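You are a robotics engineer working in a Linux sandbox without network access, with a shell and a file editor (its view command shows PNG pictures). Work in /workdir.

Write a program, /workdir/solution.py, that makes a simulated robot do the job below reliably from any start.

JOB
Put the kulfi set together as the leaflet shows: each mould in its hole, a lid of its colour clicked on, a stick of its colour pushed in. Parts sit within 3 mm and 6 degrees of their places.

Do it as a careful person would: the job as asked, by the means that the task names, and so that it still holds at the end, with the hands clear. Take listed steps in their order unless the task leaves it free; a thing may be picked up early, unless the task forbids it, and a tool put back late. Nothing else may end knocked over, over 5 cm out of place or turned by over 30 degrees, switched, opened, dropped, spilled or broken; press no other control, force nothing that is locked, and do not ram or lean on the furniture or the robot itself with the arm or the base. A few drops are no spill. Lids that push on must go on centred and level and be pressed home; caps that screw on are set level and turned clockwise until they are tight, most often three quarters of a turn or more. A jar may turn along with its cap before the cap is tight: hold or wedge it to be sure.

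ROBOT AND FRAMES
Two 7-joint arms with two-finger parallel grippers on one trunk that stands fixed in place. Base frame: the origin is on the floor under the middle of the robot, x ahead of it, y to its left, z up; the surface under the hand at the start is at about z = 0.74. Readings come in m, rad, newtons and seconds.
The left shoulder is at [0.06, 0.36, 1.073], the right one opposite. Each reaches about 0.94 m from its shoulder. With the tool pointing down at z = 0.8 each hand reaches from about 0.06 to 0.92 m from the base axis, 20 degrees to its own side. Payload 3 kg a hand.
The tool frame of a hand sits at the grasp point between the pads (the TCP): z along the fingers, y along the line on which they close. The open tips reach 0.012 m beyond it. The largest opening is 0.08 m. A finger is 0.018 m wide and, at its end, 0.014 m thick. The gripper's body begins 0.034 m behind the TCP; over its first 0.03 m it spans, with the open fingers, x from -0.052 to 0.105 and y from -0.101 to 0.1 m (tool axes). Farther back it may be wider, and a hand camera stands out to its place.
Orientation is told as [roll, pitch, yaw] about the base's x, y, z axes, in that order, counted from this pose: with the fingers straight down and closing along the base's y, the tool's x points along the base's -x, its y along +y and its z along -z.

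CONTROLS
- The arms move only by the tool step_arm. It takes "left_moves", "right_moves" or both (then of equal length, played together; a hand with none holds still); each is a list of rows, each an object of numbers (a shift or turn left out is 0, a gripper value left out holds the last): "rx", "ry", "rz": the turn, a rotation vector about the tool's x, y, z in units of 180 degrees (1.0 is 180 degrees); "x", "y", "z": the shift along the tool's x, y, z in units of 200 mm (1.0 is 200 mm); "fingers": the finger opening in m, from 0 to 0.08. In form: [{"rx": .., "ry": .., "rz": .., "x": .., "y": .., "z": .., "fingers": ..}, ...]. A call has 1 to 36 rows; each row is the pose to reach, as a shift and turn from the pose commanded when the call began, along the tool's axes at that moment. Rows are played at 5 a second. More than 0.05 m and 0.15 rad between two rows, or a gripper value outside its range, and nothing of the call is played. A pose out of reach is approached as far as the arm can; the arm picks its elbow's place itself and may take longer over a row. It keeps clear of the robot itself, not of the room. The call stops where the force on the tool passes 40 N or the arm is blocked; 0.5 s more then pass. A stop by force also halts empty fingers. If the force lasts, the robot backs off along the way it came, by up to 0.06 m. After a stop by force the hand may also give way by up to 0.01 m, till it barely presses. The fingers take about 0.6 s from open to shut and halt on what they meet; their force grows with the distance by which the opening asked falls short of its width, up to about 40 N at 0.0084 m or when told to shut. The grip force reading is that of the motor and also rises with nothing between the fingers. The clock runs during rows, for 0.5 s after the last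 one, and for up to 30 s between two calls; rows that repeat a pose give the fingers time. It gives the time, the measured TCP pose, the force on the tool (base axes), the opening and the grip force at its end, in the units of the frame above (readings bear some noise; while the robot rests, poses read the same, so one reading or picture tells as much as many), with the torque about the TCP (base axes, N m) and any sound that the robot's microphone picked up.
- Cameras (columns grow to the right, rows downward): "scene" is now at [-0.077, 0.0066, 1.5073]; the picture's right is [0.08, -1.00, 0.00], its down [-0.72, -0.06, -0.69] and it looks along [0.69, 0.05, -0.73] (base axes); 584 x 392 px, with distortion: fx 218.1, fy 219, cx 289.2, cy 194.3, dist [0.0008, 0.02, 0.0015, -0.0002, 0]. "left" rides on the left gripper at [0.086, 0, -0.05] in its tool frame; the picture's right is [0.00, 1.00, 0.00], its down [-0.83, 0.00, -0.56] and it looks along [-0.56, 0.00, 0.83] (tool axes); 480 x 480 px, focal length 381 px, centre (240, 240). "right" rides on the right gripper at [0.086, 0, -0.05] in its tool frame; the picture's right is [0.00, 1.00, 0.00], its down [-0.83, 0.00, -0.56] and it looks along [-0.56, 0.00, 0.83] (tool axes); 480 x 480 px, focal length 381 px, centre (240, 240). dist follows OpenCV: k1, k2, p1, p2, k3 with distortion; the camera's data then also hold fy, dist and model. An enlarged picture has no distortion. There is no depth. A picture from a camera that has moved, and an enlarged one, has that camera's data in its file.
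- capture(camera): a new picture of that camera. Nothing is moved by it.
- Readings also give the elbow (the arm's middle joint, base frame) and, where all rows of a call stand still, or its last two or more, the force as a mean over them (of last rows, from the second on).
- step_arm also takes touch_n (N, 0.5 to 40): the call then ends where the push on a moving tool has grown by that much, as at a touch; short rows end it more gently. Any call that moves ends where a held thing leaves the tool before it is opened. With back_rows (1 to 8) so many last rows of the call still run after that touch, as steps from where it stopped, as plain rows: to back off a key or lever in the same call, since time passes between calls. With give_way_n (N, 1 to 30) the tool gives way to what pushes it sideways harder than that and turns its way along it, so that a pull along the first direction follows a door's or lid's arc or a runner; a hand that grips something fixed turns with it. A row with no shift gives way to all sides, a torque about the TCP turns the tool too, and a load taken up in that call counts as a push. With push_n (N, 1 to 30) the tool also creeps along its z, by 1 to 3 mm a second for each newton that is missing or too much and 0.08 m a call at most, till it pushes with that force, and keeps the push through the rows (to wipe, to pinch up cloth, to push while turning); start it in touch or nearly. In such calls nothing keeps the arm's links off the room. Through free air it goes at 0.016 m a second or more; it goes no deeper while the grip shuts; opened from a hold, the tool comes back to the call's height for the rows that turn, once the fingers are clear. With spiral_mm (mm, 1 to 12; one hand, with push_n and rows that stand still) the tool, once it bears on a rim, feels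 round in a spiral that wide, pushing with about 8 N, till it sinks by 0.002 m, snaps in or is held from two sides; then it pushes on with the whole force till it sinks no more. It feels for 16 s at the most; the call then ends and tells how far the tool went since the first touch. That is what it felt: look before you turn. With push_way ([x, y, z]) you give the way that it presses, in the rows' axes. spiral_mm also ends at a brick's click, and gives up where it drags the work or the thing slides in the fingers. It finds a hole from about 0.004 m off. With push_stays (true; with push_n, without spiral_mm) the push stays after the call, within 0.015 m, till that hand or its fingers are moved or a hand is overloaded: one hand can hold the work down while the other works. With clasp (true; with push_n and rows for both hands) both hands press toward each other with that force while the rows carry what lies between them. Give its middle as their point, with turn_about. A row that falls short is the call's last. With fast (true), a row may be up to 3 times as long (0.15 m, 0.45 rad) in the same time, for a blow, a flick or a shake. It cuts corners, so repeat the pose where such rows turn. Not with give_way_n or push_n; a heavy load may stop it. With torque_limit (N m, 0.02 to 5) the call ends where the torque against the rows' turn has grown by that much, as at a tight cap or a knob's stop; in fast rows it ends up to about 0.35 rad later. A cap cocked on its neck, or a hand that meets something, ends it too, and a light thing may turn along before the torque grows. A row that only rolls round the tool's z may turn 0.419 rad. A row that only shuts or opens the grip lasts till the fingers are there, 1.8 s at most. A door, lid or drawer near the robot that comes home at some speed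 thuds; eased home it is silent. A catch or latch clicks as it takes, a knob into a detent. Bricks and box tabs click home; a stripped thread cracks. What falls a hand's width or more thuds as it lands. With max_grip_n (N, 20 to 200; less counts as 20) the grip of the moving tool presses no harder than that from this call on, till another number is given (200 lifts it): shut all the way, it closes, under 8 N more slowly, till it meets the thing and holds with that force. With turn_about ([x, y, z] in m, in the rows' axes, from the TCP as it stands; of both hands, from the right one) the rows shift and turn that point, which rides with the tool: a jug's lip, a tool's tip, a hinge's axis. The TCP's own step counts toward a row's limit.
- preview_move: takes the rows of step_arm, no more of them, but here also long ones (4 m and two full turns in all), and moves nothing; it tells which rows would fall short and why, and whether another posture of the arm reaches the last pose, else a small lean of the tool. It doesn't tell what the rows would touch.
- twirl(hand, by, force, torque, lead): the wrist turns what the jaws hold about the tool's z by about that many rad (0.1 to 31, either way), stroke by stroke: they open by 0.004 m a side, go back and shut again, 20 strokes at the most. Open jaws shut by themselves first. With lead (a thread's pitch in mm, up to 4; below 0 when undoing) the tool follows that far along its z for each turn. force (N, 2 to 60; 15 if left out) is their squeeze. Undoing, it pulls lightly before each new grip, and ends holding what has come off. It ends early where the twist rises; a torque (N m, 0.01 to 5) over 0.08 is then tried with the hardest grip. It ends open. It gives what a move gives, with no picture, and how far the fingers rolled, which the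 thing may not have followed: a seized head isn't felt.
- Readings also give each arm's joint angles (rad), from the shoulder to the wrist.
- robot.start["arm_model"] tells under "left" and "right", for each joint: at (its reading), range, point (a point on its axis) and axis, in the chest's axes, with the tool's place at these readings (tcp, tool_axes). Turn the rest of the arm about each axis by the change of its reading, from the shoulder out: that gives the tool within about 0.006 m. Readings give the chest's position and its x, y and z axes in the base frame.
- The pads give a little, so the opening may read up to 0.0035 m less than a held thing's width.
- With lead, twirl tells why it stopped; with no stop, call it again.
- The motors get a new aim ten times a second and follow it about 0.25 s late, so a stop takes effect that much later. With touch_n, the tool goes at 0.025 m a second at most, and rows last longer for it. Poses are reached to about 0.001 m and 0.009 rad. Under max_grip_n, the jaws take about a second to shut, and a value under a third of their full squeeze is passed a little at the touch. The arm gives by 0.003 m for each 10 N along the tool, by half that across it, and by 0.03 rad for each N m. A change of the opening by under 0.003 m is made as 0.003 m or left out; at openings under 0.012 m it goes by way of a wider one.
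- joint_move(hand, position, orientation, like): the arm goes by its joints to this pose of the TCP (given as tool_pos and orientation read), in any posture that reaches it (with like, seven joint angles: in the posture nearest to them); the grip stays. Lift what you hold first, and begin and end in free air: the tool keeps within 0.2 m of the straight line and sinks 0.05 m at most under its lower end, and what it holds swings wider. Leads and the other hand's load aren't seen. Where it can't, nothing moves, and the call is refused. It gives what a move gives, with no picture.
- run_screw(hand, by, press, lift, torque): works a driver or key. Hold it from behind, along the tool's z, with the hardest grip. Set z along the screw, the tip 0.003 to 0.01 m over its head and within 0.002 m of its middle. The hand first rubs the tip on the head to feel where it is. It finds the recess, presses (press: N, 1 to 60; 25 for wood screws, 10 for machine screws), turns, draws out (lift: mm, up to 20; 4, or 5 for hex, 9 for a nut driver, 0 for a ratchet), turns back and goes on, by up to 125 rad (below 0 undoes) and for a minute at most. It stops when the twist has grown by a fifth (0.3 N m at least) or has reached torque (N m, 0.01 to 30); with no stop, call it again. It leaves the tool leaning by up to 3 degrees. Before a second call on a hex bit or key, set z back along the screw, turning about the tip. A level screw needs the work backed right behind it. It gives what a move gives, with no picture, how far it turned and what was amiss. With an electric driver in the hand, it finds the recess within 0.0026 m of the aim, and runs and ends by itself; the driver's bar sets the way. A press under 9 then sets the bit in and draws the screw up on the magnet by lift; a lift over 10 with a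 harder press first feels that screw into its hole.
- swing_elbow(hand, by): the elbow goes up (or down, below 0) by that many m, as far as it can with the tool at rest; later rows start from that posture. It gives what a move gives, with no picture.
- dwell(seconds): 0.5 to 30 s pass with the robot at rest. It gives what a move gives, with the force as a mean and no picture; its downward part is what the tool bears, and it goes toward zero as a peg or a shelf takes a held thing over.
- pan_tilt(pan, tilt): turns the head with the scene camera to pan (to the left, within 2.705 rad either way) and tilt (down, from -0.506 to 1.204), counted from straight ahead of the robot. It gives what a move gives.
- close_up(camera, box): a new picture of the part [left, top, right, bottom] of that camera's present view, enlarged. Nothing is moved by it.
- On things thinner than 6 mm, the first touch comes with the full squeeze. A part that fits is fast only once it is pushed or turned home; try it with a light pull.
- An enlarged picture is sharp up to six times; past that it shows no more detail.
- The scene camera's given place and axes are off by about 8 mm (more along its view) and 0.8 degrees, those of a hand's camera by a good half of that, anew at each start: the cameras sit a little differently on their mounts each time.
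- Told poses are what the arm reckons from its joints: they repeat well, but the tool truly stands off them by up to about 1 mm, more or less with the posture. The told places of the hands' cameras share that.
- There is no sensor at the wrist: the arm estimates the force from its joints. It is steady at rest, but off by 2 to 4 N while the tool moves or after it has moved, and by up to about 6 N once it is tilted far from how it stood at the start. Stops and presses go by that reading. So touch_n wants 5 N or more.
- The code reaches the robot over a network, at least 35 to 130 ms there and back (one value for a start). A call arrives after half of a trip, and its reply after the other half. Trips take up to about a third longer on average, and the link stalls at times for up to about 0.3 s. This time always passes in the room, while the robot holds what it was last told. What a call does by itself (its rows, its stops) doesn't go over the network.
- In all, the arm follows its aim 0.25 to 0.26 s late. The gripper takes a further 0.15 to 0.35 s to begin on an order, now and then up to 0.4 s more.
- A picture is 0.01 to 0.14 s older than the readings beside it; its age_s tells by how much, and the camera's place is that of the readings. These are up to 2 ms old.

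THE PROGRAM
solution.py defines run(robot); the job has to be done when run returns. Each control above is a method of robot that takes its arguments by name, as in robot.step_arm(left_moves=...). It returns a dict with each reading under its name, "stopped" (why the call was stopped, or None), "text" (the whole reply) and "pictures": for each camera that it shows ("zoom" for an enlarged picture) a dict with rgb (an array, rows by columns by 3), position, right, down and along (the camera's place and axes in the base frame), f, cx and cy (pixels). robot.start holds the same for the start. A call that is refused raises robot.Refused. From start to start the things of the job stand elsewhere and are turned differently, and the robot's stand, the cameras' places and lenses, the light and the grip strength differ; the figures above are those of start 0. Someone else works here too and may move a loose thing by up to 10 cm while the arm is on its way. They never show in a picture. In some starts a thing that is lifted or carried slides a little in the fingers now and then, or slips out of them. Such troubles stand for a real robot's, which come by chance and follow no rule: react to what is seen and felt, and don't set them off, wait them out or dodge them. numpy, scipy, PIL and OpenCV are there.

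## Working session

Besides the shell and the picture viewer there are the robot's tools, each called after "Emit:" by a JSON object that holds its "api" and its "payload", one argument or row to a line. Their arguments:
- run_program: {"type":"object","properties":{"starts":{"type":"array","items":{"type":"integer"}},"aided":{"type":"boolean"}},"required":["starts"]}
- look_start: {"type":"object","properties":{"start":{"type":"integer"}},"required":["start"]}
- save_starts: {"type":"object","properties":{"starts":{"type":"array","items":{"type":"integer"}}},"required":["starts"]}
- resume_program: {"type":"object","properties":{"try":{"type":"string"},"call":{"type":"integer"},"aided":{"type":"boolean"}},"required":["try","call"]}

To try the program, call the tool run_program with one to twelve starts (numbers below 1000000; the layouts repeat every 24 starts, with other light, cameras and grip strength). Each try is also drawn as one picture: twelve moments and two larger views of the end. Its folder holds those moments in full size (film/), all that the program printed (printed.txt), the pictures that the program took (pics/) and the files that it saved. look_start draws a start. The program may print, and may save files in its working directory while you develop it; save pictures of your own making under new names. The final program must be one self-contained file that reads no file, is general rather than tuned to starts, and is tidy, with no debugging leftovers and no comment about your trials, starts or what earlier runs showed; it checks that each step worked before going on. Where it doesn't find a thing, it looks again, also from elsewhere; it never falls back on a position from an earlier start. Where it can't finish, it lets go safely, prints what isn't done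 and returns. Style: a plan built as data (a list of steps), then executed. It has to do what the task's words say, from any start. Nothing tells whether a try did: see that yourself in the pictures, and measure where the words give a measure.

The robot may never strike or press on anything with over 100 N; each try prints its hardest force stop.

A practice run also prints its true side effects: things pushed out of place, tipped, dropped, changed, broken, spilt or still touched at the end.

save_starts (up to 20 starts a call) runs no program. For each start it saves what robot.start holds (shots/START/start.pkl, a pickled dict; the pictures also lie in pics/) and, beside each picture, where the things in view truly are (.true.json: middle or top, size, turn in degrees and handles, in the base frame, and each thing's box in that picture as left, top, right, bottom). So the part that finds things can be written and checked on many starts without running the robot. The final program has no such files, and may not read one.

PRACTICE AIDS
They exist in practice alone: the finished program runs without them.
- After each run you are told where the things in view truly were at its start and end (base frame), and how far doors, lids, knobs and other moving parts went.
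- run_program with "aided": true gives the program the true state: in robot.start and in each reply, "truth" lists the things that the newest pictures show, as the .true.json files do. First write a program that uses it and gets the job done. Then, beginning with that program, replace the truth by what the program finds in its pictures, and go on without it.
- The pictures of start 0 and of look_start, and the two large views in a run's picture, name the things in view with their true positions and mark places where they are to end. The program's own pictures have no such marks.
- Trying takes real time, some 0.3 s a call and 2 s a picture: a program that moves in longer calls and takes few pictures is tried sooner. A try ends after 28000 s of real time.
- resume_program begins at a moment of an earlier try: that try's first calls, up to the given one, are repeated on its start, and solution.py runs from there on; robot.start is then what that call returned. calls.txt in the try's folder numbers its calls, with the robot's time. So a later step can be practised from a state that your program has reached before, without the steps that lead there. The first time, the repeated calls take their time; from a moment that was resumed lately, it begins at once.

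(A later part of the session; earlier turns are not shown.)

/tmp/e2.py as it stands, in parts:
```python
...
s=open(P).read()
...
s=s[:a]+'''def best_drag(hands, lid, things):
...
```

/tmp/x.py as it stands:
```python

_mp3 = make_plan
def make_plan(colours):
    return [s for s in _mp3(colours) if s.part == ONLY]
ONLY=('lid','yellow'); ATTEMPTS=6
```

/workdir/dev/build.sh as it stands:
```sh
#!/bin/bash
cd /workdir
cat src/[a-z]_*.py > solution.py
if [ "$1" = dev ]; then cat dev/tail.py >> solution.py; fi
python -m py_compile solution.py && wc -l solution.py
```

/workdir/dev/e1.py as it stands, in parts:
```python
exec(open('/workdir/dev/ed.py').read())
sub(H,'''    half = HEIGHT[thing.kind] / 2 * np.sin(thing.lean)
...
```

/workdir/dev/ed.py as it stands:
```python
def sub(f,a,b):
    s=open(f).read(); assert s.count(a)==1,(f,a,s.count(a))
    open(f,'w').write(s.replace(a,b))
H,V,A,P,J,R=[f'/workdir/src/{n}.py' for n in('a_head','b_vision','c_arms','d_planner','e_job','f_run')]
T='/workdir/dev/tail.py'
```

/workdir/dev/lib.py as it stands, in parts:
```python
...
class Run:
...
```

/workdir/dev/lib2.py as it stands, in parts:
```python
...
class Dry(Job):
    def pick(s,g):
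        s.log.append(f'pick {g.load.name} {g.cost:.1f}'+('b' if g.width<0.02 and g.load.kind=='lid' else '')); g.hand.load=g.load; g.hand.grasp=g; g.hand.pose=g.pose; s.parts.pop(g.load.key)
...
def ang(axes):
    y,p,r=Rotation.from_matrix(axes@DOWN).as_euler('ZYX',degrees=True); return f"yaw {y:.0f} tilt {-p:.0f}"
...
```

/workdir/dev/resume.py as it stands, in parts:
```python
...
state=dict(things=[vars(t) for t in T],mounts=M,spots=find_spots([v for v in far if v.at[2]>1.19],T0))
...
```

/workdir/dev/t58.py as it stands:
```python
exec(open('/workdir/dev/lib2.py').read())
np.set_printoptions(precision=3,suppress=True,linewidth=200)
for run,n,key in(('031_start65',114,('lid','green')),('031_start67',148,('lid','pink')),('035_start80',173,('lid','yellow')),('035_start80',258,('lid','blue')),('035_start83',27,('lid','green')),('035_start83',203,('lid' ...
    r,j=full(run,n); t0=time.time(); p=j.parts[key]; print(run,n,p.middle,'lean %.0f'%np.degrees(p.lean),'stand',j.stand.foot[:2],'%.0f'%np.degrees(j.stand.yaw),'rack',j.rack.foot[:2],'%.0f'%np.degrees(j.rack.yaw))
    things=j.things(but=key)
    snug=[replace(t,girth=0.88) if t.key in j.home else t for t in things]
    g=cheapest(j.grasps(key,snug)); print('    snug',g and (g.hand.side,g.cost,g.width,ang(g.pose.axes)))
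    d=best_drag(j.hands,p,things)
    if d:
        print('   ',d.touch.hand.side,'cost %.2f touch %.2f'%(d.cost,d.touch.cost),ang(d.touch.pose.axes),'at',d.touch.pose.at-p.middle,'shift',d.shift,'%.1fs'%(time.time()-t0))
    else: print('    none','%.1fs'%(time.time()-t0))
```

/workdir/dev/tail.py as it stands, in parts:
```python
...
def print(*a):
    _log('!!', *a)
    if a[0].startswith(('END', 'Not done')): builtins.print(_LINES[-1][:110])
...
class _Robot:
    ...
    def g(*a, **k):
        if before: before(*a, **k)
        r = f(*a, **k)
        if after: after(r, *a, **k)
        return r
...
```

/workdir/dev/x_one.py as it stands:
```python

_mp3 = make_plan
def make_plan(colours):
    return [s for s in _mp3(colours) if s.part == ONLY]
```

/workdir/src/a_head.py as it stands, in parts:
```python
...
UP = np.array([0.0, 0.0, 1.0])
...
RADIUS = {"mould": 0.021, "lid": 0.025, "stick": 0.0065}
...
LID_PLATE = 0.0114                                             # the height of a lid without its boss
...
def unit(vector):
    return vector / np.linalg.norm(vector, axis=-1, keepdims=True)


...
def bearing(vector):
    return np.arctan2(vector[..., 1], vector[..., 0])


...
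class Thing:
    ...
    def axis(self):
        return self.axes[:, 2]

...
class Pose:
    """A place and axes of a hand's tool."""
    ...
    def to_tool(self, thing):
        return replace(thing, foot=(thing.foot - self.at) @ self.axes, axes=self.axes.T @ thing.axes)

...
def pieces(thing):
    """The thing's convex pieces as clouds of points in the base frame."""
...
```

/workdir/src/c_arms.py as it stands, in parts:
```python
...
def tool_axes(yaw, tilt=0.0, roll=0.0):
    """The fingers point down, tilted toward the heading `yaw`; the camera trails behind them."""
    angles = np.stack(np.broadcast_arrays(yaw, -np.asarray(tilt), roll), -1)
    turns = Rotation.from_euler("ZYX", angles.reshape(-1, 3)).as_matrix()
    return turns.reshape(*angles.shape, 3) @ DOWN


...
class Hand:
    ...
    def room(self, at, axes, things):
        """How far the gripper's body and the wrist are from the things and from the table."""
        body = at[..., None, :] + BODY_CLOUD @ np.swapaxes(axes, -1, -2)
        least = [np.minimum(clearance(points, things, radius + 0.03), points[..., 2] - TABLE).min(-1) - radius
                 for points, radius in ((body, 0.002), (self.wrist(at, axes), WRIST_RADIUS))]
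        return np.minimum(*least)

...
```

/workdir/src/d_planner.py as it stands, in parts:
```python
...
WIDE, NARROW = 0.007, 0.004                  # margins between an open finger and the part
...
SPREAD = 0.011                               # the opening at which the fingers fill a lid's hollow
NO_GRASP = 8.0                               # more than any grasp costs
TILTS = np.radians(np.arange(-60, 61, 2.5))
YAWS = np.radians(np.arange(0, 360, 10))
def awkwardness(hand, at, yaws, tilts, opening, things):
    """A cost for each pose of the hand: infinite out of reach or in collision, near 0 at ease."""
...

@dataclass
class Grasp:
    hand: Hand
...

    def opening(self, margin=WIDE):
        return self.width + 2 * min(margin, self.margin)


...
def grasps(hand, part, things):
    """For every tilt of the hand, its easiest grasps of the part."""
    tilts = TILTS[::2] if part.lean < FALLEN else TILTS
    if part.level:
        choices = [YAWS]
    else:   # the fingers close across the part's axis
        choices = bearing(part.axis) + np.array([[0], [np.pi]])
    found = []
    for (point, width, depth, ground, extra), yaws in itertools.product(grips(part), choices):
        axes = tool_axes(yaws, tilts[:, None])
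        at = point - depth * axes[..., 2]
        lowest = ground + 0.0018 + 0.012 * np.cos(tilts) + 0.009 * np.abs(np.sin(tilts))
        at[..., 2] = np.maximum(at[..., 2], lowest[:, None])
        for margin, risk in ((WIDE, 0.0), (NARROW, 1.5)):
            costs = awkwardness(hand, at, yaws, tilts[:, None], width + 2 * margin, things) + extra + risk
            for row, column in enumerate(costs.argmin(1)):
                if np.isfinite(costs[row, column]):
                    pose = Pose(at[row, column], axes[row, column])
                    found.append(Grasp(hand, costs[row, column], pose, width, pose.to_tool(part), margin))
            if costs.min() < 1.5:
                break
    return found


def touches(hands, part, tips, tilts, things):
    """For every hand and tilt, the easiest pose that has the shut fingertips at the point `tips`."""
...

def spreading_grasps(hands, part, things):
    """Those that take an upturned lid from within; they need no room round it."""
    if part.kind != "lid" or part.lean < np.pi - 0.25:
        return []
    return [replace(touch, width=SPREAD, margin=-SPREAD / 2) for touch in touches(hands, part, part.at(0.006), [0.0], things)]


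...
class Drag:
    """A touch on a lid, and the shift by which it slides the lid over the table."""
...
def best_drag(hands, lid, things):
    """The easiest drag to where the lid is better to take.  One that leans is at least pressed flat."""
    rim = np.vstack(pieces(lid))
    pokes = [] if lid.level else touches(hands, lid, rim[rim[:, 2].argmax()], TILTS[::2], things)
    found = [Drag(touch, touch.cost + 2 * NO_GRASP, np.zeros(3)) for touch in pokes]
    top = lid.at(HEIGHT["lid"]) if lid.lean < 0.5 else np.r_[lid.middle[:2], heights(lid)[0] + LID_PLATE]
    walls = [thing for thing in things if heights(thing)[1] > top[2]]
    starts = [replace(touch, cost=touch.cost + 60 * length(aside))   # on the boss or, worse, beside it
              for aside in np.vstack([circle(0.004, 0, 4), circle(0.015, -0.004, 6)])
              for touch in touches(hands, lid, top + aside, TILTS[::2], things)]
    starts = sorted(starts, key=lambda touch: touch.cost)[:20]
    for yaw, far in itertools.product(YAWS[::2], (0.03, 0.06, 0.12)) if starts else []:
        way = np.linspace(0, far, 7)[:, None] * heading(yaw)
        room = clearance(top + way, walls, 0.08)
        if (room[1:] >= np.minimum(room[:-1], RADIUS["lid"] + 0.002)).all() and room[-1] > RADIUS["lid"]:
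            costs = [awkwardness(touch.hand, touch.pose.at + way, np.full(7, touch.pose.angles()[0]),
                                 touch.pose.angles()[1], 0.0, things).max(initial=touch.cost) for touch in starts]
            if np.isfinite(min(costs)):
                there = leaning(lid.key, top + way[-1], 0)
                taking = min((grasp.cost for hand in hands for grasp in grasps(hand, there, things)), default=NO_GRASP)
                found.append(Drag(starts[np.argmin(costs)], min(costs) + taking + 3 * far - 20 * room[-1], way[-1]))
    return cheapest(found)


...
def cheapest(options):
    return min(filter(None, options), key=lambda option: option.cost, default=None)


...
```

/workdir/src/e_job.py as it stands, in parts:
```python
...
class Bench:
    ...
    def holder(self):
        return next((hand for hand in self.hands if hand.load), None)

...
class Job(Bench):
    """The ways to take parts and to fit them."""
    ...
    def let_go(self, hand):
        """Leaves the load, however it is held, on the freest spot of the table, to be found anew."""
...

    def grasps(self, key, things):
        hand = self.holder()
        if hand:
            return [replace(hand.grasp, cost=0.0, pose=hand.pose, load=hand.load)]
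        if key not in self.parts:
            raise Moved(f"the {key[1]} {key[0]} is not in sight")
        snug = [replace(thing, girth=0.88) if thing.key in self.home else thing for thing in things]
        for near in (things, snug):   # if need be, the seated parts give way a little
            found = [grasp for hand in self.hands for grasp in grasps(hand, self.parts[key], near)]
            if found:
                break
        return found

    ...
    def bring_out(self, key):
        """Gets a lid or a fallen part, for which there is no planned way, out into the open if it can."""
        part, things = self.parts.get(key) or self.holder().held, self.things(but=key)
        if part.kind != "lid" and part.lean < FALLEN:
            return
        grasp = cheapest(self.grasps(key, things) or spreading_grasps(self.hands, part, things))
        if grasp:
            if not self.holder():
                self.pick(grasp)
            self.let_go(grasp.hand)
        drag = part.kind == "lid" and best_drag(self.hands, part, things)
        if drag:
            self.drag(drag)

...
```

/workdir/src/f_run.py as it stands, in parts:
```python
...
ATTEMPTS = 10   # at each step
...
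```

```bash
cd /workdir; cat runs/039*/log.txt | cut -c1-200 | grep -v "seated sup"; cat > /tmp/e8.py <<'E'
exec(open('/workdir/dev/ed.py').read())
sub(P,'''        if (room[1:] >= np.minimum(room[:-1], RADIUS["lid"] + 0.002)).all() and room[-1] > RADIUS["lid"]:
''','''        if (room[1:] >= np.minimum(room[:-1] + far / 12, RADIUS["lid"] - 0.002)).all() and room[-1] > RADIUS["lid"]:
''')
sub(P,'(0.03, 0.06, 0.12)','(0.02, 0.04, 0.07, 0.12)')
E
python /tmp/e8.py; python dev/t58.py | grep -v snug; (cat dev/x_one.py; echo "ONLY=('lid','green'); ATTEMPTS=6; make_plan=lambda c:[s for s in _mp3(c) if s.action is Job.clear_stand]") > /tmp/x.py; python dev/resume.py 035_start83 28 /tmp/x.py
```

```text
[624s p12] FIND ALL
[648s p18]    found; weak [] missing [] home 7
[648s p18] LEARNT ['red', 'yellow', 'green', 'blue', 'pink', 'purple'] [[-1.7, 4.3, -0.4, -2.3, -10.6, 0.6], [2.9, -0.6, -7.6, -2.6, -7.5, -2.2]]
[648s p18]    sup [0.93, 0.77, 0.0, 0.95, 0.94, 0.97, 0.95, 0.85, 0.86, 0.76, 0.81, 0.85, 0.86, 0.0, 0.0, 0.0, 0.0, 0.0, 0.0, 0.0, 0.86]
[648s p18] !!  DRAG yellow lid right cost 16.2 yaw 60 tilt 10 [667.  104.7 815.1] by [0. 0. 0.]
[665s p18]    unwind left [0.033, -0.731, -0.492, 2.532, -0.337, 1.293, -0.255]
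[672s p19]    sight yellow lid sup 0.90 shift [-0.  -1.2  0.6] err[-0.  -1.5  0.8]
[680s p19]    stop touch 7.0 heard None z 0.8499 F [-0.9, 0.0, 3.2] gap 0.0
[683s p19] !! fit the yellow lid: the yellow lid had to be pushed
[719s p31] FIND ALL
[758s p43] !! SEARCH ('lid', 'yellow') ('sup 0.94 lean 56', array([669.6, 103.3, 814.7]), 'err[-1.4  0.3 -0.3]', 56)
[758s p43]    found; weak [] missing [] home 7
[758s p43] !!  DRAG yellow lid left cost 16.3 yaw -120 tilt 5 [669.6 103.3 814.7] by [0. 0. 0.]
[781s p44]    sight yellow lid sup 0.89 shift [ 0.1  0.2 -0.4] err[-1.4  0.4 -0.8]
[790s p44]    stop touch 7.0 heard None z 0.8484 F [1.8, -0.4, 0.6] gap 0.0
[792s p44] !! fit the yellow lid: the yellow lid had to be pushed
[830s p56] FIND ALL
[874s p68] !! SEARCH ('lid', 'yellow') ('sup 0.96 lean 63', array([672.6, 107. , 815.2]), 'err[-0.4 -0.   0.2]', 63)
[874s p68]    found; weak [] missing [] home 7
[874s p68] !!  DRAG yellow lid left cost 16.2 yaw -60 tilt -0 [672.6 107.  815.2] by [0. 0. 0.]
[895s p69]    sight yellow lid sup 0.89 shift [ 0.4 -0.2 -0.7] err[ 0.1 -0.3 -0.6]
[903s p69]    stop touch 7.0 heard None z 0.8502 F [1.9, -0.1, 0.5] gap 0.0
[905s p69] !! fit the yellow lid: the yellow lid had to be pushed
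[947s p81] FIND ALL
[952s p81]    unwind right [-1.126, -0.726, 0.466, 2.536, 0.314, 1.288, -0.859]
[992s p93] !! SEARCH ('lid', 'yellow') ('sup 0.95 lean 62', array([672.6, 107.1, 815.1]), 'err[-0.4  0.1  0.1]', 62)
[992s p93]    found; weak [] missing [] home 7
[992s p93] !!  DRAG yellow lid left cost 16.2 yaw -10 tilt -0 [672.6 107.1 815.1] by [0. 0. 0.]
[1013s p94]    sight yellow lid sup 0.90 shift [-0.5  0.   0.1] err[-0.9  0.1  0.1]
[1021s p94]    stop touch 7.0 heard None z 0.8500 F [1.5, 0.9, 0.7] gap 0.0
[1023s p94] !! fit the yellow lid: the yellow lid had to be pushed
[1042s p100]    unwind left [0.037, -0.733, -0.499, 2.534, -0.337, 1.293, -0.25]
[1061s p106] FIND ALL
[1105s p118] !! SEARCH ('lid', 'yellow') ('sup 0.95 lean 62', array([672.7, 107.3, 815.2]), 'err[-1.3  0.3  0.2]', 62)
[1105s p118]    found; weak [] missing [] home 7
[1105s p118] !!  DRAG yellow lid right cost 16.2 yaw 10 tilt 5 [672.7 107.3 815.2] by [0. 0. 0.]
[1134s p119]    sight yellow lid sup 0.92 shift [ 0.2 -0.5  0.5] err[-1.  -0.3  0.7]
[1142s p119]    stop touch 7.0 heard None z 0.8501 F [-0.1, 0.3, 0.3] gap 0.0
[1145s p119] !! fit the yellow lid: the yellow lid had to be pushed
[1180s p131] FIND ALL
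[1220s p143] !! SEARCH ('lid', 'yellow') ('sup 0.96 lean 62', array([673.2, 107.7, 815.3]), 'err[-0.8 -0.3  0.3]', 62)
[1220s p143]    found; weak [] missing [] home 7
[1220s p143] !!  DRAG yellow lid left cost 16.2 yaw -170 tilt -0 [673.2 107.7 815.3] by [0. 0. 0.]
[1246s p144]    sight yellow lid sup 0.85 shift [0.1 0.  0.2] err[-0.7 -0.4  0.4]
[1254s p144]    stop touch 7.0 heard None z 0.8500 F [1.3, 0.5, 1.2] gap 0.0
[1256s p144] !! fit the yellow lid: the yellow lid had to be pushed
[1263s p144] !! Not done: fit the yellow lid
[1263s p144] !! END cpu 150 home 7
031_start65 114 [ 0.615 -0.022  0.755] lean 15 stand [0.697 0.001] -98 rack [ 0.488 -0.032] 92
    right cost 2.63 touch 1.66 yaw 170 tilt -20 at [-0.013 -0.001  0.019] shift [-0.015  0.013  0.   ] 19.5s
031_start67 148 [ 0.599 -0.086  0.765] lean 61 stand [0.651 0.033] -105 rack [0.516 0.052] 86
    right cost 0.29 touch 1.53 yaw 90 tilt 25 at [-0.007 -0.01  -0.004] shift [-0.06  -0.104  0.   ] 20.4s
035_start80 173 [0.804 0.02  0.757] lean 13 stand [0.689 0.059] -85 rack [0.504 0.124] 90
    left cost 0.99 touch 1.91 yaw 170 tilt -15 at [0.015 0.012 0.019] shift [0.021 0.118 0.   ] 18.5s
035_start80 258 [0.558 0.026 0.75 ] lean 173 stand [0.689 0.059] -85 rack [0.504 0.124] 90
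    none 9.1s
035_start83 27 [0.899 0.103 0.749] lean 0 stand [ 0.729 -0.024] -97 rack [0.604 0.072] 92
    left cost 2.96 touch 2.33 yaw -20 tilt 30 at [-0.002 -0.001  0.024] shift [-0.007  0.039  0.   ] 19.9s
035_start83 203 [ 0.718 -0.     0.812] lean 116 stand [ 0.728 -0.025] -97 rack [0.604 0.072] 92
    right cost 8.31 touch 0.43 yaw 40 tilt 5 at [0.01  0.005 0.001] shift [0.015 0.013 0.   ] 9.9s
035_start85 273 [0.581 0.022 0.788] lean 161 stand [0.658 0.065] -87 rack [0.528 0.004] 84
    left cost 16.44 touch 0.44 yaw -40 tilt -10 at [0.015 0.007 0.03 ] shift [0. 0. 0.] 10.1s
035_start85 206 [0.662 0.1   0.799] lean 0 stand [0.658 0.065] -87 rack [0.528 0.004] 84
    none 8.0s
035_start85 139 [0.667 0.105 0.815] lean 55 stand [0.658 0.065] -87 rack [0.528 0.004] 84
    right cost 16.22 touch 0.22 yaw 60 tilt 10 at [0.012 0.016 0.035] shift [0. 0. 0.] 9.2s
035_start87 232 [ 0.668 -0.083  0.814] lean 115 stand [0.671 0.004] -95 rack [0.548 0.144] 96
    right cost -0.35 touch 0.89 yaw 40 tilt -10 at [-0.005 -0.008  0.002] shift [-0.021 -0.118  0.   ] 13.1s
2058 solution.py
call 69
```

Emit:
{"api": "resume_program", "payload": {
  "try": "035_start83",
  "call": 69,
  "aided": true
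}}

```text
start 83: the program ran to its end; ended at 238 s after 47 calls; force stops 0; side effects: none; picture: runs/040_start83/film.png
truly, at the start (base frame, m): kulfi stand middle [0.803, -0.051, 0.765], turned 24.0 degrees; red mould middle [0.636, 0.276, 0.78], turned -92.0 degrees; red stick middle [0.605, 0.049, 0.791], turned -87.0 degrees; yellow mould middle [0.72, 0.212, 0.78], turned -124.0 degrees; yellow stick middle [0.598, 0.184, 0.791], turned -87.0 degrees; green mould middle [0.912, 0.355, 0.78], turned 117.0 degrees; green stick middle [0.608, 0.004, 0.791], turned -87.0 degrees; blue mould middle [0.717, 0.314, 0.78], turned -88.0 degrees; blue stick middle [0.603, 0.094, 0.791], turned -87.0 degrees; pink mould middle [0.688, 0.128, 0.78], turned -130.0 degrees; pink stick middle [0.61, -0.041, 0.791], turned -87.0 degrees; purple mould middle [0.807, 0.22, 0.78], turned 32.0 degrees; purple stick middle [0.601, 0.139, 0.791], turned -87.0 degrees; red lid middle [0.606, -0.397, 0.749], turned 50.0 degrees; yellow lid middle [0.692, -0.375, 0.749], turned 50.0 degrees; green lid middle [0.899, 0.103, 0.749], turned 79.0 degrees
truly, at the end (base frame, m): kulfi stand middle [0.728, -0.023, 0.765], turned 83.0 degrees; red mould middle [0.582, 0.25, 0.78], turned -80.0 degrees; red stick middle [0.605, 0.049, 0.791], turned -87.0 degrees; yellow mould middle [0.72, 0.212, 0.78], turned -124.0 degrees; yellow stick middle [0.598, 0.184, 0.791], turned -87.0 degrees; green mould middle [0.912, 0.355, 0.78], turned 117.0 degrees; green stick middle [0.608, 0.004, 0.791], turned -87.0 degrees; blue mould middle [0.717, 0.314, 0.78], turned -88.0 degrees; blue stick middle [0.603, 0.094, 0.791], turned -87.0 degrees; pink mould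 middle [0.688, 0.128, 0.78], turned -130.0 degrees; pink stick middle [0.61, -0.041, 0.791], turned -87.0 degrees; purple mould middle [0.807, 0.22, 0.78], turned 32.0 degrees; purple stick middle [0.601, 0.139, 0.791], turned -87.0 degrees; red lid middle [0.606, -0.397, 0.749], turned 50.0 degrees; yellow lid middle [0.692, -0.375, 0.749], turned 50.0 degrees; green lid middle [0.584, 0.501, 0.749], turned 81.0 degrees
[238s p18] !! END cpu 13 home 0
```

```bash
cd /workdir; cat runs/040*/log.txt | cut -c1-200 | grep -v "seated sup"
```

```text
[184s p12] FIND ALL
[184s p12]    found; weak [('wood rack', 0.67)] missing [] home 0
[184s p12] LEARNT ['red', 'yellow', 'green', 'blue', 'pink', 'purple'] [[-2.3, -0.9, 4.6, -12.1, -1.4, 3.8], [3.5, -1.9, 0.4, -1.5, 1.9, 13.5]]
[184s p12]    sup [0.98, 0.67, 0.0, 0.93, 0.97, 0.94, 0.88, 0.89, 0.95, 0.93, 0.93, 0.97, 0.97, 0.93, 0.82, 0.88, 0.7, 0.77, 0.86, 0.77, 0.92]
[184s p12] PICK green lid left cost 4.79 w 16 at [898.7 102.9 740. ] lean 0 yaw -30 tilt 35
[197s p13]    sight green lid sup 0.86 shift [-2.4 -0.5 -1.9] err[-2.7 -0.6 -1.9]
[203s p14]    sight green lid sup 0.95 shift [-0.5  0.   0.2] err[-3.1 -0.5 -1.6]
[204s p15]    sight green lid sup 0.94 shift [-0.1  0.1  0.1] err[-3.2 -0.4 -1.5]
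[207s p16]    load sup 0.91 moved 0.5 foot [16.3  0.2 23.2] axis [-33.1  -0.3] err[-2.6 -0.7 -2. ]
[207s p16]  PUT cost 1.98 [581.3 500.  740. ] lean 0 yaw -30 tilt 35
[214s p17]    load sup 0.90 moved 0.1 foot [16.4  0.1 23.3] axis [-33.2  -0.3] err[-2.3 -1.1 -0.9]
[225s p17]    stop touch 7.0 heard None z 0.7680 F [0.8, 0.7, -0.1] gap 0.0138
[227s p18]    sight green lid sup 0.88 shift [ 0.3  0.1 -0.4] err[-2.4 -0.9 -0.4]
[233s p18]    unwind left [-2.669, 0.972, 2.351, 2.492, -0.625, 1.473, 0.026]
[238s p18] !! The kulfi set is put together.
[238s p18] !! END cpu 13 home 0
```

```bash
cd /workdir; (cat dev/x_one.py; cat <<'E'
ONLY=('lid','green'); ATTEMPTS=6; make_plan=lambda c:[s for s in _mp3(c) if s.action is Job.clear_stand]
_g=Job.grasps
Job.grasps=lambda j,key,things:[g for g in _g(j,key,things) if g.cost<4 or j.holder()]
E
) > /tmp/x.py; python dev/resume.py 035_start83 28 /tmp/x.py
```

```text
2058 solution.py
call 69
```

Emit:
{"api": "resume_program", "payload": {
  "try": "035_start83",
  "call": 69,
  "aided": true
}}

```text
start 83: the program ran to its end; ended at 345 s after 92 calls; force stops 0; side effects: none; picture: runs/041_start83/film.png
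truly, at the start (base frame, m): kulfi stand middle [0.803, -0.051, 0.765], turned 24.0 degrees; red mould middle [0.636, 0.276, 0.78], turned -92.0 degrees; red stick middle [0.605, 0.049, 0.791], turned -87.0 degrees; yellow mould middle [0.72, 0.212, 0.78], turned -124.0 degrees; yellow stick middle [0.598, 0.184, 0.791], turned -87.0 degrees; green mould middle [0.912, 0.355, 0.78], turned 117.0 degrees; green stick middle [0.608, 0.004, 0.791], turned -87.0 degrees; blue mould middle [0.717, 0.314, 0.78], turned -88.0 degrees; blue stick middle [0.603, 0.094, 0.791], turned -87.0 degrees; pink mould middle [0.688, 0.128, 0.78], turned -130.0 degrees; pink stick middle [0.61, -0.041, 0.791], turned -87.0 degrees; purple mould middle [0.807, 0.22, 0.78], turned 32.0 degrees; purple stick middle [0.601, 0.139, 0.791], turned -87.0 degrees; red lid middle [0.606, -0.397, 0.749], turned 50.0 degrees; yellow lid middle [0.692, -0.375, 0.749], turned 50.0 degrees; green lid middle [0.899, 0.103, 0.749], turned 79.0 degrees
truly, at the end (base frame, m): kulfi stand middle [0.728, -0.023, 0.765], turned 83.0 degrees; red mould middle [0.582, 0.25, 0.78], turned -80.0 degrees; red stick middle [0.605, 0.049, 0.791], turned -87.0 degrees; yellow mould middle [0.72, 0.212, 0.78], turned -124.0 degrees; yellow stick middle [0.598, 0.184, 0.791], turned -87.0 degrees; green mould middle [0.912, 0.355, 0.78], turned 117.0 degrees; green stick middle [0.608, 0.004, 0.791], turned -87.0 degrees; blue mould middle [0.717, 0.314, 0.78], turned -88.0 degrees; blue stick middle [0.603, 0.094, 0.791], turned -87.0 degrees; pink mould middle [0.688, 0.128, 0.78], turned -130.0 degrees; pink stick middle [0.61, -0.041, 0.791], turned -87.0 degrees; purple mould middle [0.807, 0.22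, 0.78], turned 32.0 degrees; purple stick middle [0.601, 0.139, 0.791], turned -87.0 degrees; red lid middle [0.606, -0.397, 0.749], turned 50.0 degrees; yellow lid middle [0.692, -0.375, 0.749], turned 50.0 degrees; green lid middle [0.583, 0.5, 0.749], turned -111.0 degrees
[345s p35] !! END cpu 44 home 0
```

```bash
cd /workdir; cat runs/041*/log.txt | cut -c1-200 | grep -v "seated sup"
```

```text
[184s p12] FIND ALL
[184s p12]    found; weak [('wood rack', 0.67), ('green stick', 0.7)] missing [] home 0
[184s p12] LEARNT ['red', 'yellow', 'green', 'blue', 'pink', 'purple'] [[-2.3, -0.9, 4.6, -12.1, -1.4, 3.8], [3.5, -1.9, 0.4, -1.5, 1.9, 13.5]]
[184s p12]    sup [0.99, 0.67, 0.0, 0.91, 0.97, 0.94, 0.89, 0.89, 0.95, 0.93, 0.94, 0.97, 0.97, 0.93, 0.84, 0.87, 0.7, 0.75, 0.86, 0.77, 0.91]
[184s p12] !!  DRAG green lid left cost 3.0 yaw -20 tilt 30 [898.7 102.9 749. ] by [-6.9 39.4  0. ]
[209s p12]    unwind right [-1.047, -0.71, 0.403, 2.548, 0.269, 1.274, -0.812]
[216s p13]    sight green lid sup 0.87 shift [-2.7 -0.4 -1.6] err[-3.  -0.5 -1.6]
[226s p13]    stop touch 7.0 heard None z 0.7716 F [1.9, 1.2, 0.2] gap 0.0
[230s p13] !! clear the room round the stand: the green lid had to be pushed
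[266s p25] FIND ALL
[287s p29] !! SEARCH ('lid', 'green') ('sup 0.95 lean 0', array([896.2, 118.4, 748.6]), 'err[-1.8 -0.6 -0.4]', 0)
[287s p29]    found; weak [('yellow stick', 0.65), ('purple stick', 0.69)] missing [] home 0
[287s p29] PICK green lid left cost 3.24 w 16 at [896.2 118.5 739.6] lean 0 yaw 160 tilt -30
[306s p30]    sight green lid sup 0.94 shift [-1.2 -0.7  0.4] err[-2.9 -1.3 -0. ]
[311s p31]    sight green lid sup 0.91 shift [ 1.  -0.4  0.5] err[-2.  -1.7  0.4]
[312s p32]    sight green lid sup 0.94 shift [-0.3  0.4 -1. ] err[-2.2 -1.3 -0.6]
[315s p33]    load sup 0.90 moved 0.7 foot [-14.    0.2  22.6] axis [29.8  0. ] err[-2.2 -2.2 -0.8]
[315s p33]  PUT cost 1.60 [581.3 500.  740. ] lean 0 yaw -30 tilt -31
[324s p34]    load sup 0.90 moved 0.1 foot [-14.    0.1  22.5] axis [30.2 -0.3] err[-0.9 -1.   0.4]
[336s p34]    stop touch 7.0 heard None z 0.7679 F [-1.3, 0.5, 1.2] gap 0.0144
[339s p35]    sight green lid sup 0.94 shift [ 0.7 -0.6  0.3] err[-1.  -0.6  0.3]
[343s p35]    unwind left [0.012, -0.726, -0.478, 2.532, -0.326, 1.29, -0.262]
[345s p35] !! The kulfi set is put together.
[345s p35] !! END cpu 44 home 0
```

```bash
cd /workdir; cat > /tmp/e9.py <<'E'
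exec(open('/workdir/dev/ed.py').read())
s=open(P).read()
a=s.index('def spreading_grasps'); b=s.index('@dataclass\nclass Drag')
s=s[:a]+'''def rough_grasps(hand, lid, things):
    """Those that only get a lid out of a tight place: from within if it is upturned, by its faces if it is on edge."""
    if lid.lean > np.pi - 0.25:
        inside = touches([hand], lid, lid.at(0.006), [0.0], things)
        return [replace(touch, width=SPREAD, margin=-SPREAD / 2) for touch in inside]
    found = []
    at = lid.at(LID_PLATE / 2) + 0.019 * unit(UP - lid.axis * lid.axis[2] + 1e-9) * [0.6, 0.6, 1]
    for aside, sense, tilt in itertools.product((0, -0.15, 0.15), (1, -1), TILTS[::4]) if np.sin(lid.lean) > 0.6 else []:
        yaw = bearing(lid.axis) + sense * np.pi / 2 + aside
        pose = Pose(at, tool_axes(yaw, tilt))
        grasp = Grasp(hand, abs(aside), pose, LID_PLATE + 0.001, pose.to_tool(lid), 2 * WIDE)
        grasp.cost += awkwardness(hand, at, np.array([yaw]), tilt, grasp.opening(), things)[0]
        found += [grasp] if np.isfinite(grasp.cost) else []
    return found


'''+s[b:]
open(P,'w').write(s)
sub(P,'''    def opening(self, margin=WIDE):
        return self.width + 2 * min(margin, self.margin)
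''','''    def opening(self, margin=np.inf):
        return self.width + 2 * min(margin, self.margin)
''')
sub(P,'''    """The easiest drag to where the lid is better to take.  One that leans is at least pressed flat."""
    rim = np.vstack(pieces(lid))
    pokes = [] if lid.level else touches(hands, lid, rim[rim[:, 2].argmax()], TILTS[::2], things)
    found = [Drag(touch, touch.cost + 2 * NO_GRASP, np.zeros(3)) for touch in pokes]
''','''    """The easiest drag to where the lid can be taken, or at least has more room."""
''')
sub(P,'''    for yaw, far in itertools.product(YAWS[::2], (0.02''','''    found = []
    for yaw, far in itertools.product(YAWS[::2], (0.02''')
sub(J,'def grasps(self, key, things):','def grasps(self, key, things, ways=grasps):')
sub(J,'for grasp in grasps(hand, self.parts[key], near)]','for grasp in ways(hand, self.parts[key], near)]')
sub(J,'''        grasp = cheapest(self.grasps(key, things) or spreading_grasps(self.hands, part, things))
        if grasp:
            if not self.holder():
                self.pick(grasp)
            self.let_go(grasp.hand)
''','''        grasp = cheapest(self.grasps(key, things))
        if not grasp and part.kind == "lid":
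            grasp = cheapest(self.grasps(key, things, rough_grasps))
        if grasp:
            if not self.holder():
                self.pick(grasp)
            self.let_go(grasp.hand)
''')
E
python /tmp/e9.py; cat > dev/t61.py <<'E'
exec(open('/workdir/dev/lib2.py').read())
np.set_printoptions(precision=3,suppress=True,linewidth=200)
for run,n,key in(('031_start67',148,('lid','pink')),('035_start83',203,('lid','yellow')),('035_start85',139,('lid','yellow')),('039_start85',144,('lid','yellow')),('035_start87',232,('lid','purple')),('035_start83',329,('lid','yellow'))):
    r=Run(run); j=state(r,n); t0=time.time(); p=j.parts[key]; print(run,n,p.middle,'lean %.0f'%np.degrees(p.lean),'axis %.0f'%np.degrees(bearing(p.axis)))
    things=j.things(but=key)
    g=cheapest(j.grasps(key,things,rough_grasps)); print('    rough',g and (g.hand.side,g.cost,g.width,g.opening(),ang(g.pose.axes),g.pose.at))
E
python dev/t61.py;  (cat dev/x_one.py; echo "ONLY=('lid','yellow'); ATTEMPTS=6") > /tmp/x.py; python dev/resume.py 035_start85 139 /tmp/x.py
```

```text
031_start67 148 [ 0.599 -0.086  0.765] lean 61 axis -110
    rough None
035_start83 203 [ 0.718 -0.     0.812] lean 116 axis -128
    rough None
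035_start85 139 [0.667 0.105 0.815] lean 55 axis -126
    rough None
039_start85 144 [0.673 0.108 0.815] lean 62 axis -120
    rough None
035_start87 232 [ 0.668 -0.083  0.814] lean 115 axis 21
    rough None
035_start83 329 [0.728 0.009 0.798] lean 178 axis -31
    rough ('right', np.float64(0.9988745760578875), 0.011, 0.0, 'yaw 30 tilt -0', array([0.728, 0.009, 0.813]))
2067 solution.py
call 338
```

```bash
cd /workdir; cat > /tmp/e10.py <<'E'
exec(open('/workdir/dev/ed.py').read())
s=open(P).read()
a=s.index('    found = []\n    at = lid.at(LID_PLATE / 2)'); b=s.index('@dataclass\nclass Drag')
s=s[:a]+'''    found = []
    edge = lid.at(LID_PLATE / 2) + RADIUS["lid"] * unit(UP - lid.axis * lid.axis[2] + 1e-9)
    yaws = bearing(lid.axis) + np.array([1, -1]) * np.pi / 2
    for depth, yaw in itertools.product((0.012, 0.008, 0.005, 0.003), yaws) if np.sin(lid.lean) > 0.7 else []:
        pose = Pose(edge + UP * (0.012 - depth), tool_axes(yaw))
        cost = awkwardness(hand, pose.at, np.array([yaw]), 0.0, LID_PLATE + 2 * WIDE, things)[0] - 300 * depth
        found += [Grasp(hand, cost, pose, LID_PLATE + 0.002, pose.to_tool(lid))] if np.isfinite(cost) else []
    return found


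'''+s[b:]
open(P,'w').write(s)
sub(P,'def opening(self, margin=np.inf):','def opening(self, margin=WIDE):')
E
python /tmp/e10.py; python dev/t61.py;  python dev/resume.py 035_start85 139 /tmp/x.py
```

```text
031_start67 148 [ 0.599 -0.086  0.765] lean 61 axis -110
    rough None
035_start83 203 [ 0.718 -0.     0.812] lean 116 axis -128
    rough ('left', np.float64(-0.1584238213738094), 0.0134, 0.0274, 'yaw -38 tilt -0', array([ 0.713, -0.007,  0.843]))
035_start85 139 [0.667 0.105 0.815] lean 55 axis -126
    rough ('left', np.float64(0.3695026441093542), 0.0134, 0.0274, 'yaw -36 tilt -0', array([0.677, 0.118, 0.843]))
039_start85 144 [0.673 0.108 0.815] lean 62 axis -120
    rough ('left', np.float64(-0.19608719046064782), 0.0134, 0.0274, 'yaw -30 tilt -0', array([0.681, 0.12 , 0.843]))
035_start87 232 [ 0.668 -0.083  0.814] lean 115 axis 21
    rough None
035_start83 329 [0.728 0.009 0.798] lean 178 axis -31
    rough ('right', np.float64(0.9988745760578875), 0.011, 0.0, 'yaw 30 tilt -0', array([0.728, 0.009, 0.813]))
2066 solution.py
call 338
```

Emit:
{"api": "resume_program", "payload": {
  "try": "035_start85",
  "call": 338,
  "aided": true
}}

```text
start 85: the program ran to its end; ended at 870 s after 150 calls; force stops 0; side effects: none; picture: runs/042_start85/film.png
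truly, at the start (base frame, m): kulfi stand middle [0.778, 0.214, 0.765], turned 73.0 degrees; red mould middle [0.685, 0.027, 0.78], turned 102.0 degrees; red stick middle [0.525, -0.02, 0.791], turned -96.0 degrees; yellow mould middle [0.633, -0.085, 0.78], turned -124.0 degrees; yellow stick middle [0.539, 0.114, 0.791], turned -96.0 degrees; green mould middle [0.523, 0.469, 0.78], turned 119.0 degrees; green stick middle [0.521, -0.065, 0.791], turned -96.0 degrees; blue mould middle [0.592, 0.395, 0.78], turned -5.0 degrees; blue stick middle [0.53, 0.025, 0.791], turned -96.0 degrees; pink mould middle [0.593, 0.301, 0.78], turned 49.0 degrees; pink stick middle [0.516, -0.109, 0.791], turned -96.0 degrees; purple mould middle [0.749, 0.41, 0.78], turned -74.0 degrees; purple stick middle [0.534, 0.07, 0.791], turned -96.0 degrees; red lid middle [0.677, -0.387, 0.749], turned -154.0 degrees; yellow lid middle [0.895, -0.19, 0.749], turned -133.0 degrees; green lid middle [0.757, -0.206, 0.749], turned -17.0 degrees
truly, at the end (base frame, m): kulfi stand middle [0.659, 0.065, 0.765], turned 93.0 degrees; red mould middle [0.69, 0.136, 0.788], turned 109.0 degrees; red stick middle [0.525, -0.02, 0.791], turned -96.0 degrees; yellow mould middle [0.694, 0.067, 0.788], turned -123.0 degrees; yellow stick middle [0.539, 0.114, 0.791], turned -96.0 degrees; green mould middle [0.697, -0.003, 0.788], turned 80.0 degrees; green stick middle [0.521, -0.065, 0.791], turned -96.0 degrees; blue mould middle [0.621, 0.133, 0.788], turned -15.0 degrees; blue stick middle [0.53, 0.025, 0.791], turned -96.0 degrees; pink mould middle [0.625, 0.064, 0.788], turned 50.0 degrees; pink stick middle [0.516, -0.109, 0.791], turned -96.0 degrees; purple mould middle [0.627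, -0.006, 0.788], turned -84.0 degrees; purple stick middle [0.534, 0.07, 0.791], turned -96.0 degrees; red lid middle [0.677, -0.387, 0.749], turned -154.0 degrees; yellow lid middle [0.694, 0.067, 0.829], turned 94.0 degrees; green lid middle [0.697, -0.003, 0.829], turned 16.0 degrees
[870s p62] !! END cpu 44 home 8
```

```bash
cd /workdir; cat runs/042*/log.txt | cut -c1-200 | grep -v "seated sup" | tail -n +5; python dev/resume.py 035_start83 203 /tmp/x.py
```

```text
[648s p18] PICK yellow lid left cost 0.40 w 13 at [671.2 110.7 810. ] lean 55 yaw -36 tilt -0
[655s p19]    sight yellow lid sup 0.91 shift [-0.4 -0.2 -0.4] err[-0.5 -0.4 -0.3]
[658s p20]    sight yellow lid sup 0.89 shift [0.  0.  0.6] err[-0.5 -0.4  0.3]
[660s p21]    sight yellow lid sup 0.89 shift [0. 0. 0.] err[-0.5 -0.4  0.3]
[663s p22] !! fit the yellow lid: the yellow lid does not show in the fingers
[668s p23] !!  LET GO yellow lid
[678s p23]    stop touch 7.0 heard None z 0.8000 F [0.8, 0.3, 0.5] gap 0.0101
[680s p23] !! fit the yellow lid: the yellow lid had to be left in the open
[724s p35] FIND ALL
[729s p35]    unwind right [-1.056, -0.714, 0.412, 2.543, 0.272, 1.281, -0.812]
[771s p47] !! SEARCH ('lid', 'yellow') ('sup 0.98 lean 90', array([693.6, 315.9, 764.8]), 'err[-1.4 -0.1 -0.2]', 90)
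[771s p47]    found; weak [] missing [] home 7
[771s p47] PICK yellow lid left cost 1.17 w 50 at [693.7 324.9 764.8] lean 90 yaw -91 tilt -42
[787s p48]    sight yellow lid sup 0.92 shift [ 0.1  0.1 -0.5] err[-1.3 -0.1 -0.7]
[791s p49]    sight yellow lid sup 0.95 shift [ 0.3 -0.3  0.2] err[-1.  -0.3 -0.5]
[794s p50]    sight yellow lid sup 0.96 shift [-0.1 -0.3  0.6] err[-1.2 -0.6  0.2]
[798s p51]    load sup 0.95 moved 1.6 foot [ 3.2  0.3 12.1] axis [-42.5   0.2] err[-0.1 -0.8 -1.1]
[798s p51]  INSERT cost 1.88 [692.8  66.1 820. ] yaw -130 tilt 48
[804s p52]    load sup 0.95 moved 0.6 foot [ 2.7  0.2 12.5] axis [-42.5   0.1] err[-1.6 -1.8  0.5]
[804s p52]    seat off [ 0.5  1.2 -0.3] 
[812s p53]    stop touch 7.0 heard None z 0.8368 F [2.4, 0.6, 1.2] gap 0.0488
[812s p53]    servo hover [-0.  -0.3  0.4] end [ 0.3 -0.6]
[814s p54]    load sup 0.93 moved 3.6 foot [-0.6  0.4 13.9] axis [-31.3  -1.4] err[-2.4 -2.5  1.2]
[814s p54]    seat off [ 1.3  0.6 -0.4] 
[814s p54]  INSERT cost 0.68 [692.8  66.1 820. ] yaw -120 tilt 33
[818s p55]    load sup 0.93 moved 0.4 foot [-0.2  0.3 13.9] axis [-31.8  -1.2] err[-2.3 -3.3 -0.1]
[818s p55]    seat off [ 0.9  0.4 -0.4] 
[825s p56]    stop touch 7.0 heard None z 0.8367 F [0.4, 2.1, 0.0] gap 0.0484
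[825s p56]    servo hover [-0.2 -0.4  0.3] end [ 0.  -0.2]
[827s p57]    load sup 0.94 moved 0.6 foot [-0.7  0.3 13.7] axis [-18.9  -1.5] err[-1.2 -1.9 -0.5]
[827s p57]    seat off [ 0.9 -0.5 -0.4] 
[827s p57]  INSERT cost 0.25 [692.8  66.1 820. ] yaw -130 tilt 19
[831s p58]    load sup 0.94 moved 0.3 foot [-0.5  0.3 13.6] axis [-18.9  -1.7] err[-1.6 -1.8 -0.7]
[831s p58]    seat off [ 1.1 -0.5 -0.3] 
[839s p59]    stop touch 7.0 heard None z 0.8369 F [0.3, -0.4, 0.6] gap 0.0478
[839s p59]    servo hover [-0.3 -0.2 -0.4] end [-0.6  0. ]
[842s p59]    stop touch 26 heard None z 0.8349 F [1.5, 0.1, 4.0] gap 0.0478
[844s p60] !!  PRESS ABOVE yellow lid [694.3  66.1 821.2]
[856s p61]    sight yellow lid sup 0.92 shift [ 0.2 -1.2 -0.1] err[-0.5 -1.2  0.1]
[863s p61]    stop touch 32 heard snap z 0.8502 F [0.5, -0.7, 1.2] gap 0.0
[870s p62] !! The kulfi set is put together.
[870s p62] !! END cpu 44 home 8
2066 solution.py
call 494
```

Emit:
{"api": "resume_program", "payload": {
  "try": "035_start83",
  "call": 494,
  "aided": true
}}

```text
start 83: the program ran to its end; ended at 1211 s after 164 calls; force stops 0; side effects: none; picture: runs/043_start83/film.png
truly, at the start (base frame, m): kulfi stand middle [0.803, -0.051, 0.765], turned 24.0 degrees; red mould middle [0.636, 0.276, 0.78], turned -92.0 degrees; red stick middle [0.605, 0.049, 0.791], turned -87.0 degrees; yellow mould middle [0.72, 0.212, 0.78], turned -124.0 degrees; yellow stick middle [0.598, 0.184, 0.791], turned -87.0 degrees; green mould middle [0.912, 0.355, 0.78], turned 117.0 degrees; green stick middle [0.608, 0.004, 0.791], turned -87.0 degrees; blue mould middle [0.717, 0.314, 0.78], turned -88.0 degrees; blue stick middle [0.603, 0.094, 0.791], turned -87.0 degrees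; pink mould middle [0.688, 0.128, 0.78], turned -130.0 degrees; pink stick middle [0.61, -0.041, 0.791], turned -87.0 degrees; purple mould middle [0.807, 0.22, 0.78], turned 32.0 degrees; purple stick middle [0.601, 0.139, 0.791], turned -87.0 degrees; red lid middle [0.606, -0.397, 0.749], turned 50.0 degrees; yellow lid middle [0.692, -0.375, 0.749], turned 50.0 degrees; green lid middle [0.899, 0.103, 0.749], turned 79.0 degrees
truly, at the end (base frame, m): kulfi stand middle [0.728, -0.023, 0.765], turned 83.0 degrees; red mould middle [0.772, 0.043, 0.788], turned -51.0 degrees; red stick middle [0.605, 0.049, 0.791], turned -87.0 degrees; yellow mould middle [0.763, -0.026, 0.788], turned -134.0 degrees; yellow stick middle [0.598, 0.184, 0.791], turned -87.0 degrees; green mould middle [0.755, -0.097, 0.788], turned 58.0 degrees; green stick middle [0.608, 0.004, 0.791], turned -87.0 degrees; blue mould middle [0.702, 0.051, 0.788], turned -148.0 degrees; blue stick middle [0.603, 0.094, 0.791], turned -87.0 degrees; pink mould middle [0.694, -0.019, 0.788], turned -39.0 degrees; pink stick middle [0.61, -0.041, 0.791], turned -87.0 degrees; purple mould middle [0.685, -0.088, 0.788], turned 32.0 degrees; purple stick middle [0.601, 0.139, 0.791], turned -87.0 degrees; red lid middle [0.606, -0.397, 0.749], turned 50.0 degrees; yellow lid middle [0.763, -0.026, 0.829], turned -115.0 degrees; green lid middle [0.899, 0.103, 0.749], turned 79.0 degrees
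[1211s p66] !! END cpu 53 home 7
```

```bash
cd /workdir; cat runs/043*/log.txt | cut -c1-170 | grep -v -E "seated sup|sight|unwind|servo|seat off|stop touch 7" | tail -n +5; (cat dev/x_one.py; echo "ONLY=('lid','purple'); ATTEMPTS=6") > /tmp/x.py; python dev/resume.py 035_start87 232 /tmp/x.py;  (cat dev/x_one.py; echo "ONLY=('lid','pink'); ATTEMPTS=6") > /tmp/y.py; cp solution.py /tmp/s87.py;  python dev/resume.py 031_start67 148 /tmp/y.py; cp solution.py /tmp/s67.py; (cat dev/x_one.py; echo "ONLY=('lid','yellow'); ATTEMPTS=6") > /tmp/y.py; python dev/resume.py 035_start85 206 /tmp/y.py; cp solution.py /tmp/s85.py; cp /tmp/s87.py solution.py
```

```text
[952s p18] PICK yellow lid left cost -0.10 w 13 at [724.8   5.2 814.9] lean 114 yaw -38 tilt -0
[974s p22] !! fit the yellow lid: the yellow lid does not show in the fingers
[980s p23] !!  LET GO yellow lid
[994s p23] !! fit the yellow lid: the yellow lid had to be left in the open
[1031s p35] FIND ALL
[1086s p47] !! SEARCH ('lid', 'yellow') ('sup 0.98 lean 177', array([781.1, 213.9, 748.5]), 'err[-1.9 -1.1 -0.5]', 180)
[1086s p47]    found; weak [('yellow stick', 0.59), ('purple stick', 0.68)] missing [] home 6
[1086s p47] PICK yellow lid left cost 0.83 w 50 at [780.7 214.  757.5] lean 177 yaw -60 tilt 30
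[1113s p51]    load sup 0.90 moved 2.1 foot [-4.   0.1  3.9] axis [29.1 -0.2] err[-0.9 -1.8 -1.4]
[1113s p51]  PUT cost 4.83 [667.1 353.1 765.4] lean 92 yaw -50 tilt -57
[1121s p52]    load sup 0.91 moved 0.5 foot [-3.6  0.1  3.6] axis [28.9 -0.5] err[-0.  -2.  -1.4]
[1134s p53] PICK yellow lid left cost 0.64 w 50 at [669.5 352.6 765.3] lean 91 yaw -50 tilt 32
[1152s p57]    load sup 0.94 moved 1.4 foot [-3.2  0.  10.2] axis [49.5 -0.1] err[-3.2  1.2 -1. ]
[1152s p57]  PUT cost 2.26 [583.3 357.6 748.4] lean 20 yaw -50 tilt -40
[1158s p58]    load sup 0.93 moved 3.8 foot [-5.4  0.1 13.3] axis [46.8  0.3] err[-1.2 -1.8 -1.2]
[1172s p59] PICK yellow lid left cost 0.06 w 50 at [580.1 360.8 740.6] lean 0 yaw -40 tilt 10
[1186s p63]    load sup 0.95 moved 0.2 foot [ 2.6  0.  14.5] axis [-10.4   0. ] err[-1.9  0.1  0. ]
[1186s p63]  INSERT cost 0.22 [763.2 -29.2 820. ] yaw -60 tilt 10
[1192s p64]    load sup 0.95 moved 0.3 foot [ 2.3  0.  14.7] axis [-10.1   0.1] err[-2.2  0.4 -1. ]
[1203s p65]    stop touch 26 heard snap z 0.8350 F [-1.4, 1.7, 2.3] gap 0.0486
[1211s p66] !! The kulfi set is put together.
[1211s p66] !! END cpu 53 home 7
2066 solution.py
call 558
2066 solution.py
call 377
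2066 solution.py
call 484
```

Emit:
{"api": "resume_program", "payload": {
  "try": "035_start87",
  "call": 558,
  "aided": true
}}

```text
start 87: the program ran to its end; ended at 1794 s after 341 calls; force stops 0; side effects: none; picture: runs/044_start87/film.png
truly, at the start (base frame, m): kulfi stand middle [0.761, 0.035, 0.765], turned 175.0 degrees; red mould middle [0.664, 0.287, 0.78], turned 179.0 degrees; red stick middle [0.553, 0.121, 0.791], turned -83.0 degrees; yellow mould middle [0.667, 0.487, 0.78], turned -114.0 degrees; yellow stick middle [0.538, 0.255, 0.791], turned -83.0 degrees; green mould middle [0.87, 0.512, 0.78], turned -95.0 degrees; green stick middle [0.558, 0.076, 0.791], turned -83.0 degrees; blue mould middle [0.752, 0.573, 0.78], turned -180.0 degrees; blue stick middle [0.548, 0.166, 0.791], turned -83.0 degrees; pink mould middle [0.735, 0.303, 0.78], turned -156.0 degrees; pink stick middle [0.564, 0.031, 0.791], turned -83.0 degrees; purple mould middle [0.862, 0.273, 0.78], turned -49.0 degrees; purple stick middle [0.543, 0.21, 0.791], turned -83.0 degrees; red lid middle [0.803, -0.394, 0.749], turned -128.0 degrees; yellow lid middle [0.627, -0.146, 0.749], turned 98.0 degrees; green lid middle [0.838, -0.252, 0.749], turned 27.0 degrees
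truly, at the end (base frame, m): kulfi stand middle [0.671, 0.004, 0.765], turned -95.0 degrees; red mould middle [0.712, 0.07, 0.788], turned 149.0 degrees; red stick middle [0.551, 0.122, 0.791], turned -85.0 degrees; yellow mould middle [0.706, 0.0, 0.788], turned -154.0 degrees; yellow stick middle [0.537, 0.254, 0.791], turned -85.0 degrees; green mould middle [0.699, -0.07, 0.788], turned 177.0 degrees; green stick middle [0.553, 0.077, 0.791], turned -85.0 degrees; blue mould middle [0.643, 0.076, 0.788], turned 150.0 degrees; blue stick middle [0.545, 0.165, 0.791], turned -85.0 degrees; pink mould middle [0.637, 0.007, 0.788], turned -166.0 degrees; pink stick middle [0.558, 0.032, 0.791], turned -85.0 degrees; purple mould middle [0.629, -0.062, 0.788], turned -72.0 degrees; purple stick middle [0.541, 0.21, 0.791], turned -85.0 degrees; red lid middle [0.712, 0.07, 0.829], turned -127.0 degrees; yellow lid middle [0.568, -0.325, 0.749], turned -15.0 degrees; green lid middle [0.699, -0.07, 0.829], turned 68.0 degrees
[1794s p137] !! END cpu 179 home 9
```

```bash
cd /workdir; cp /tmp/s67.py solution.py
```

```text
(no output)
```

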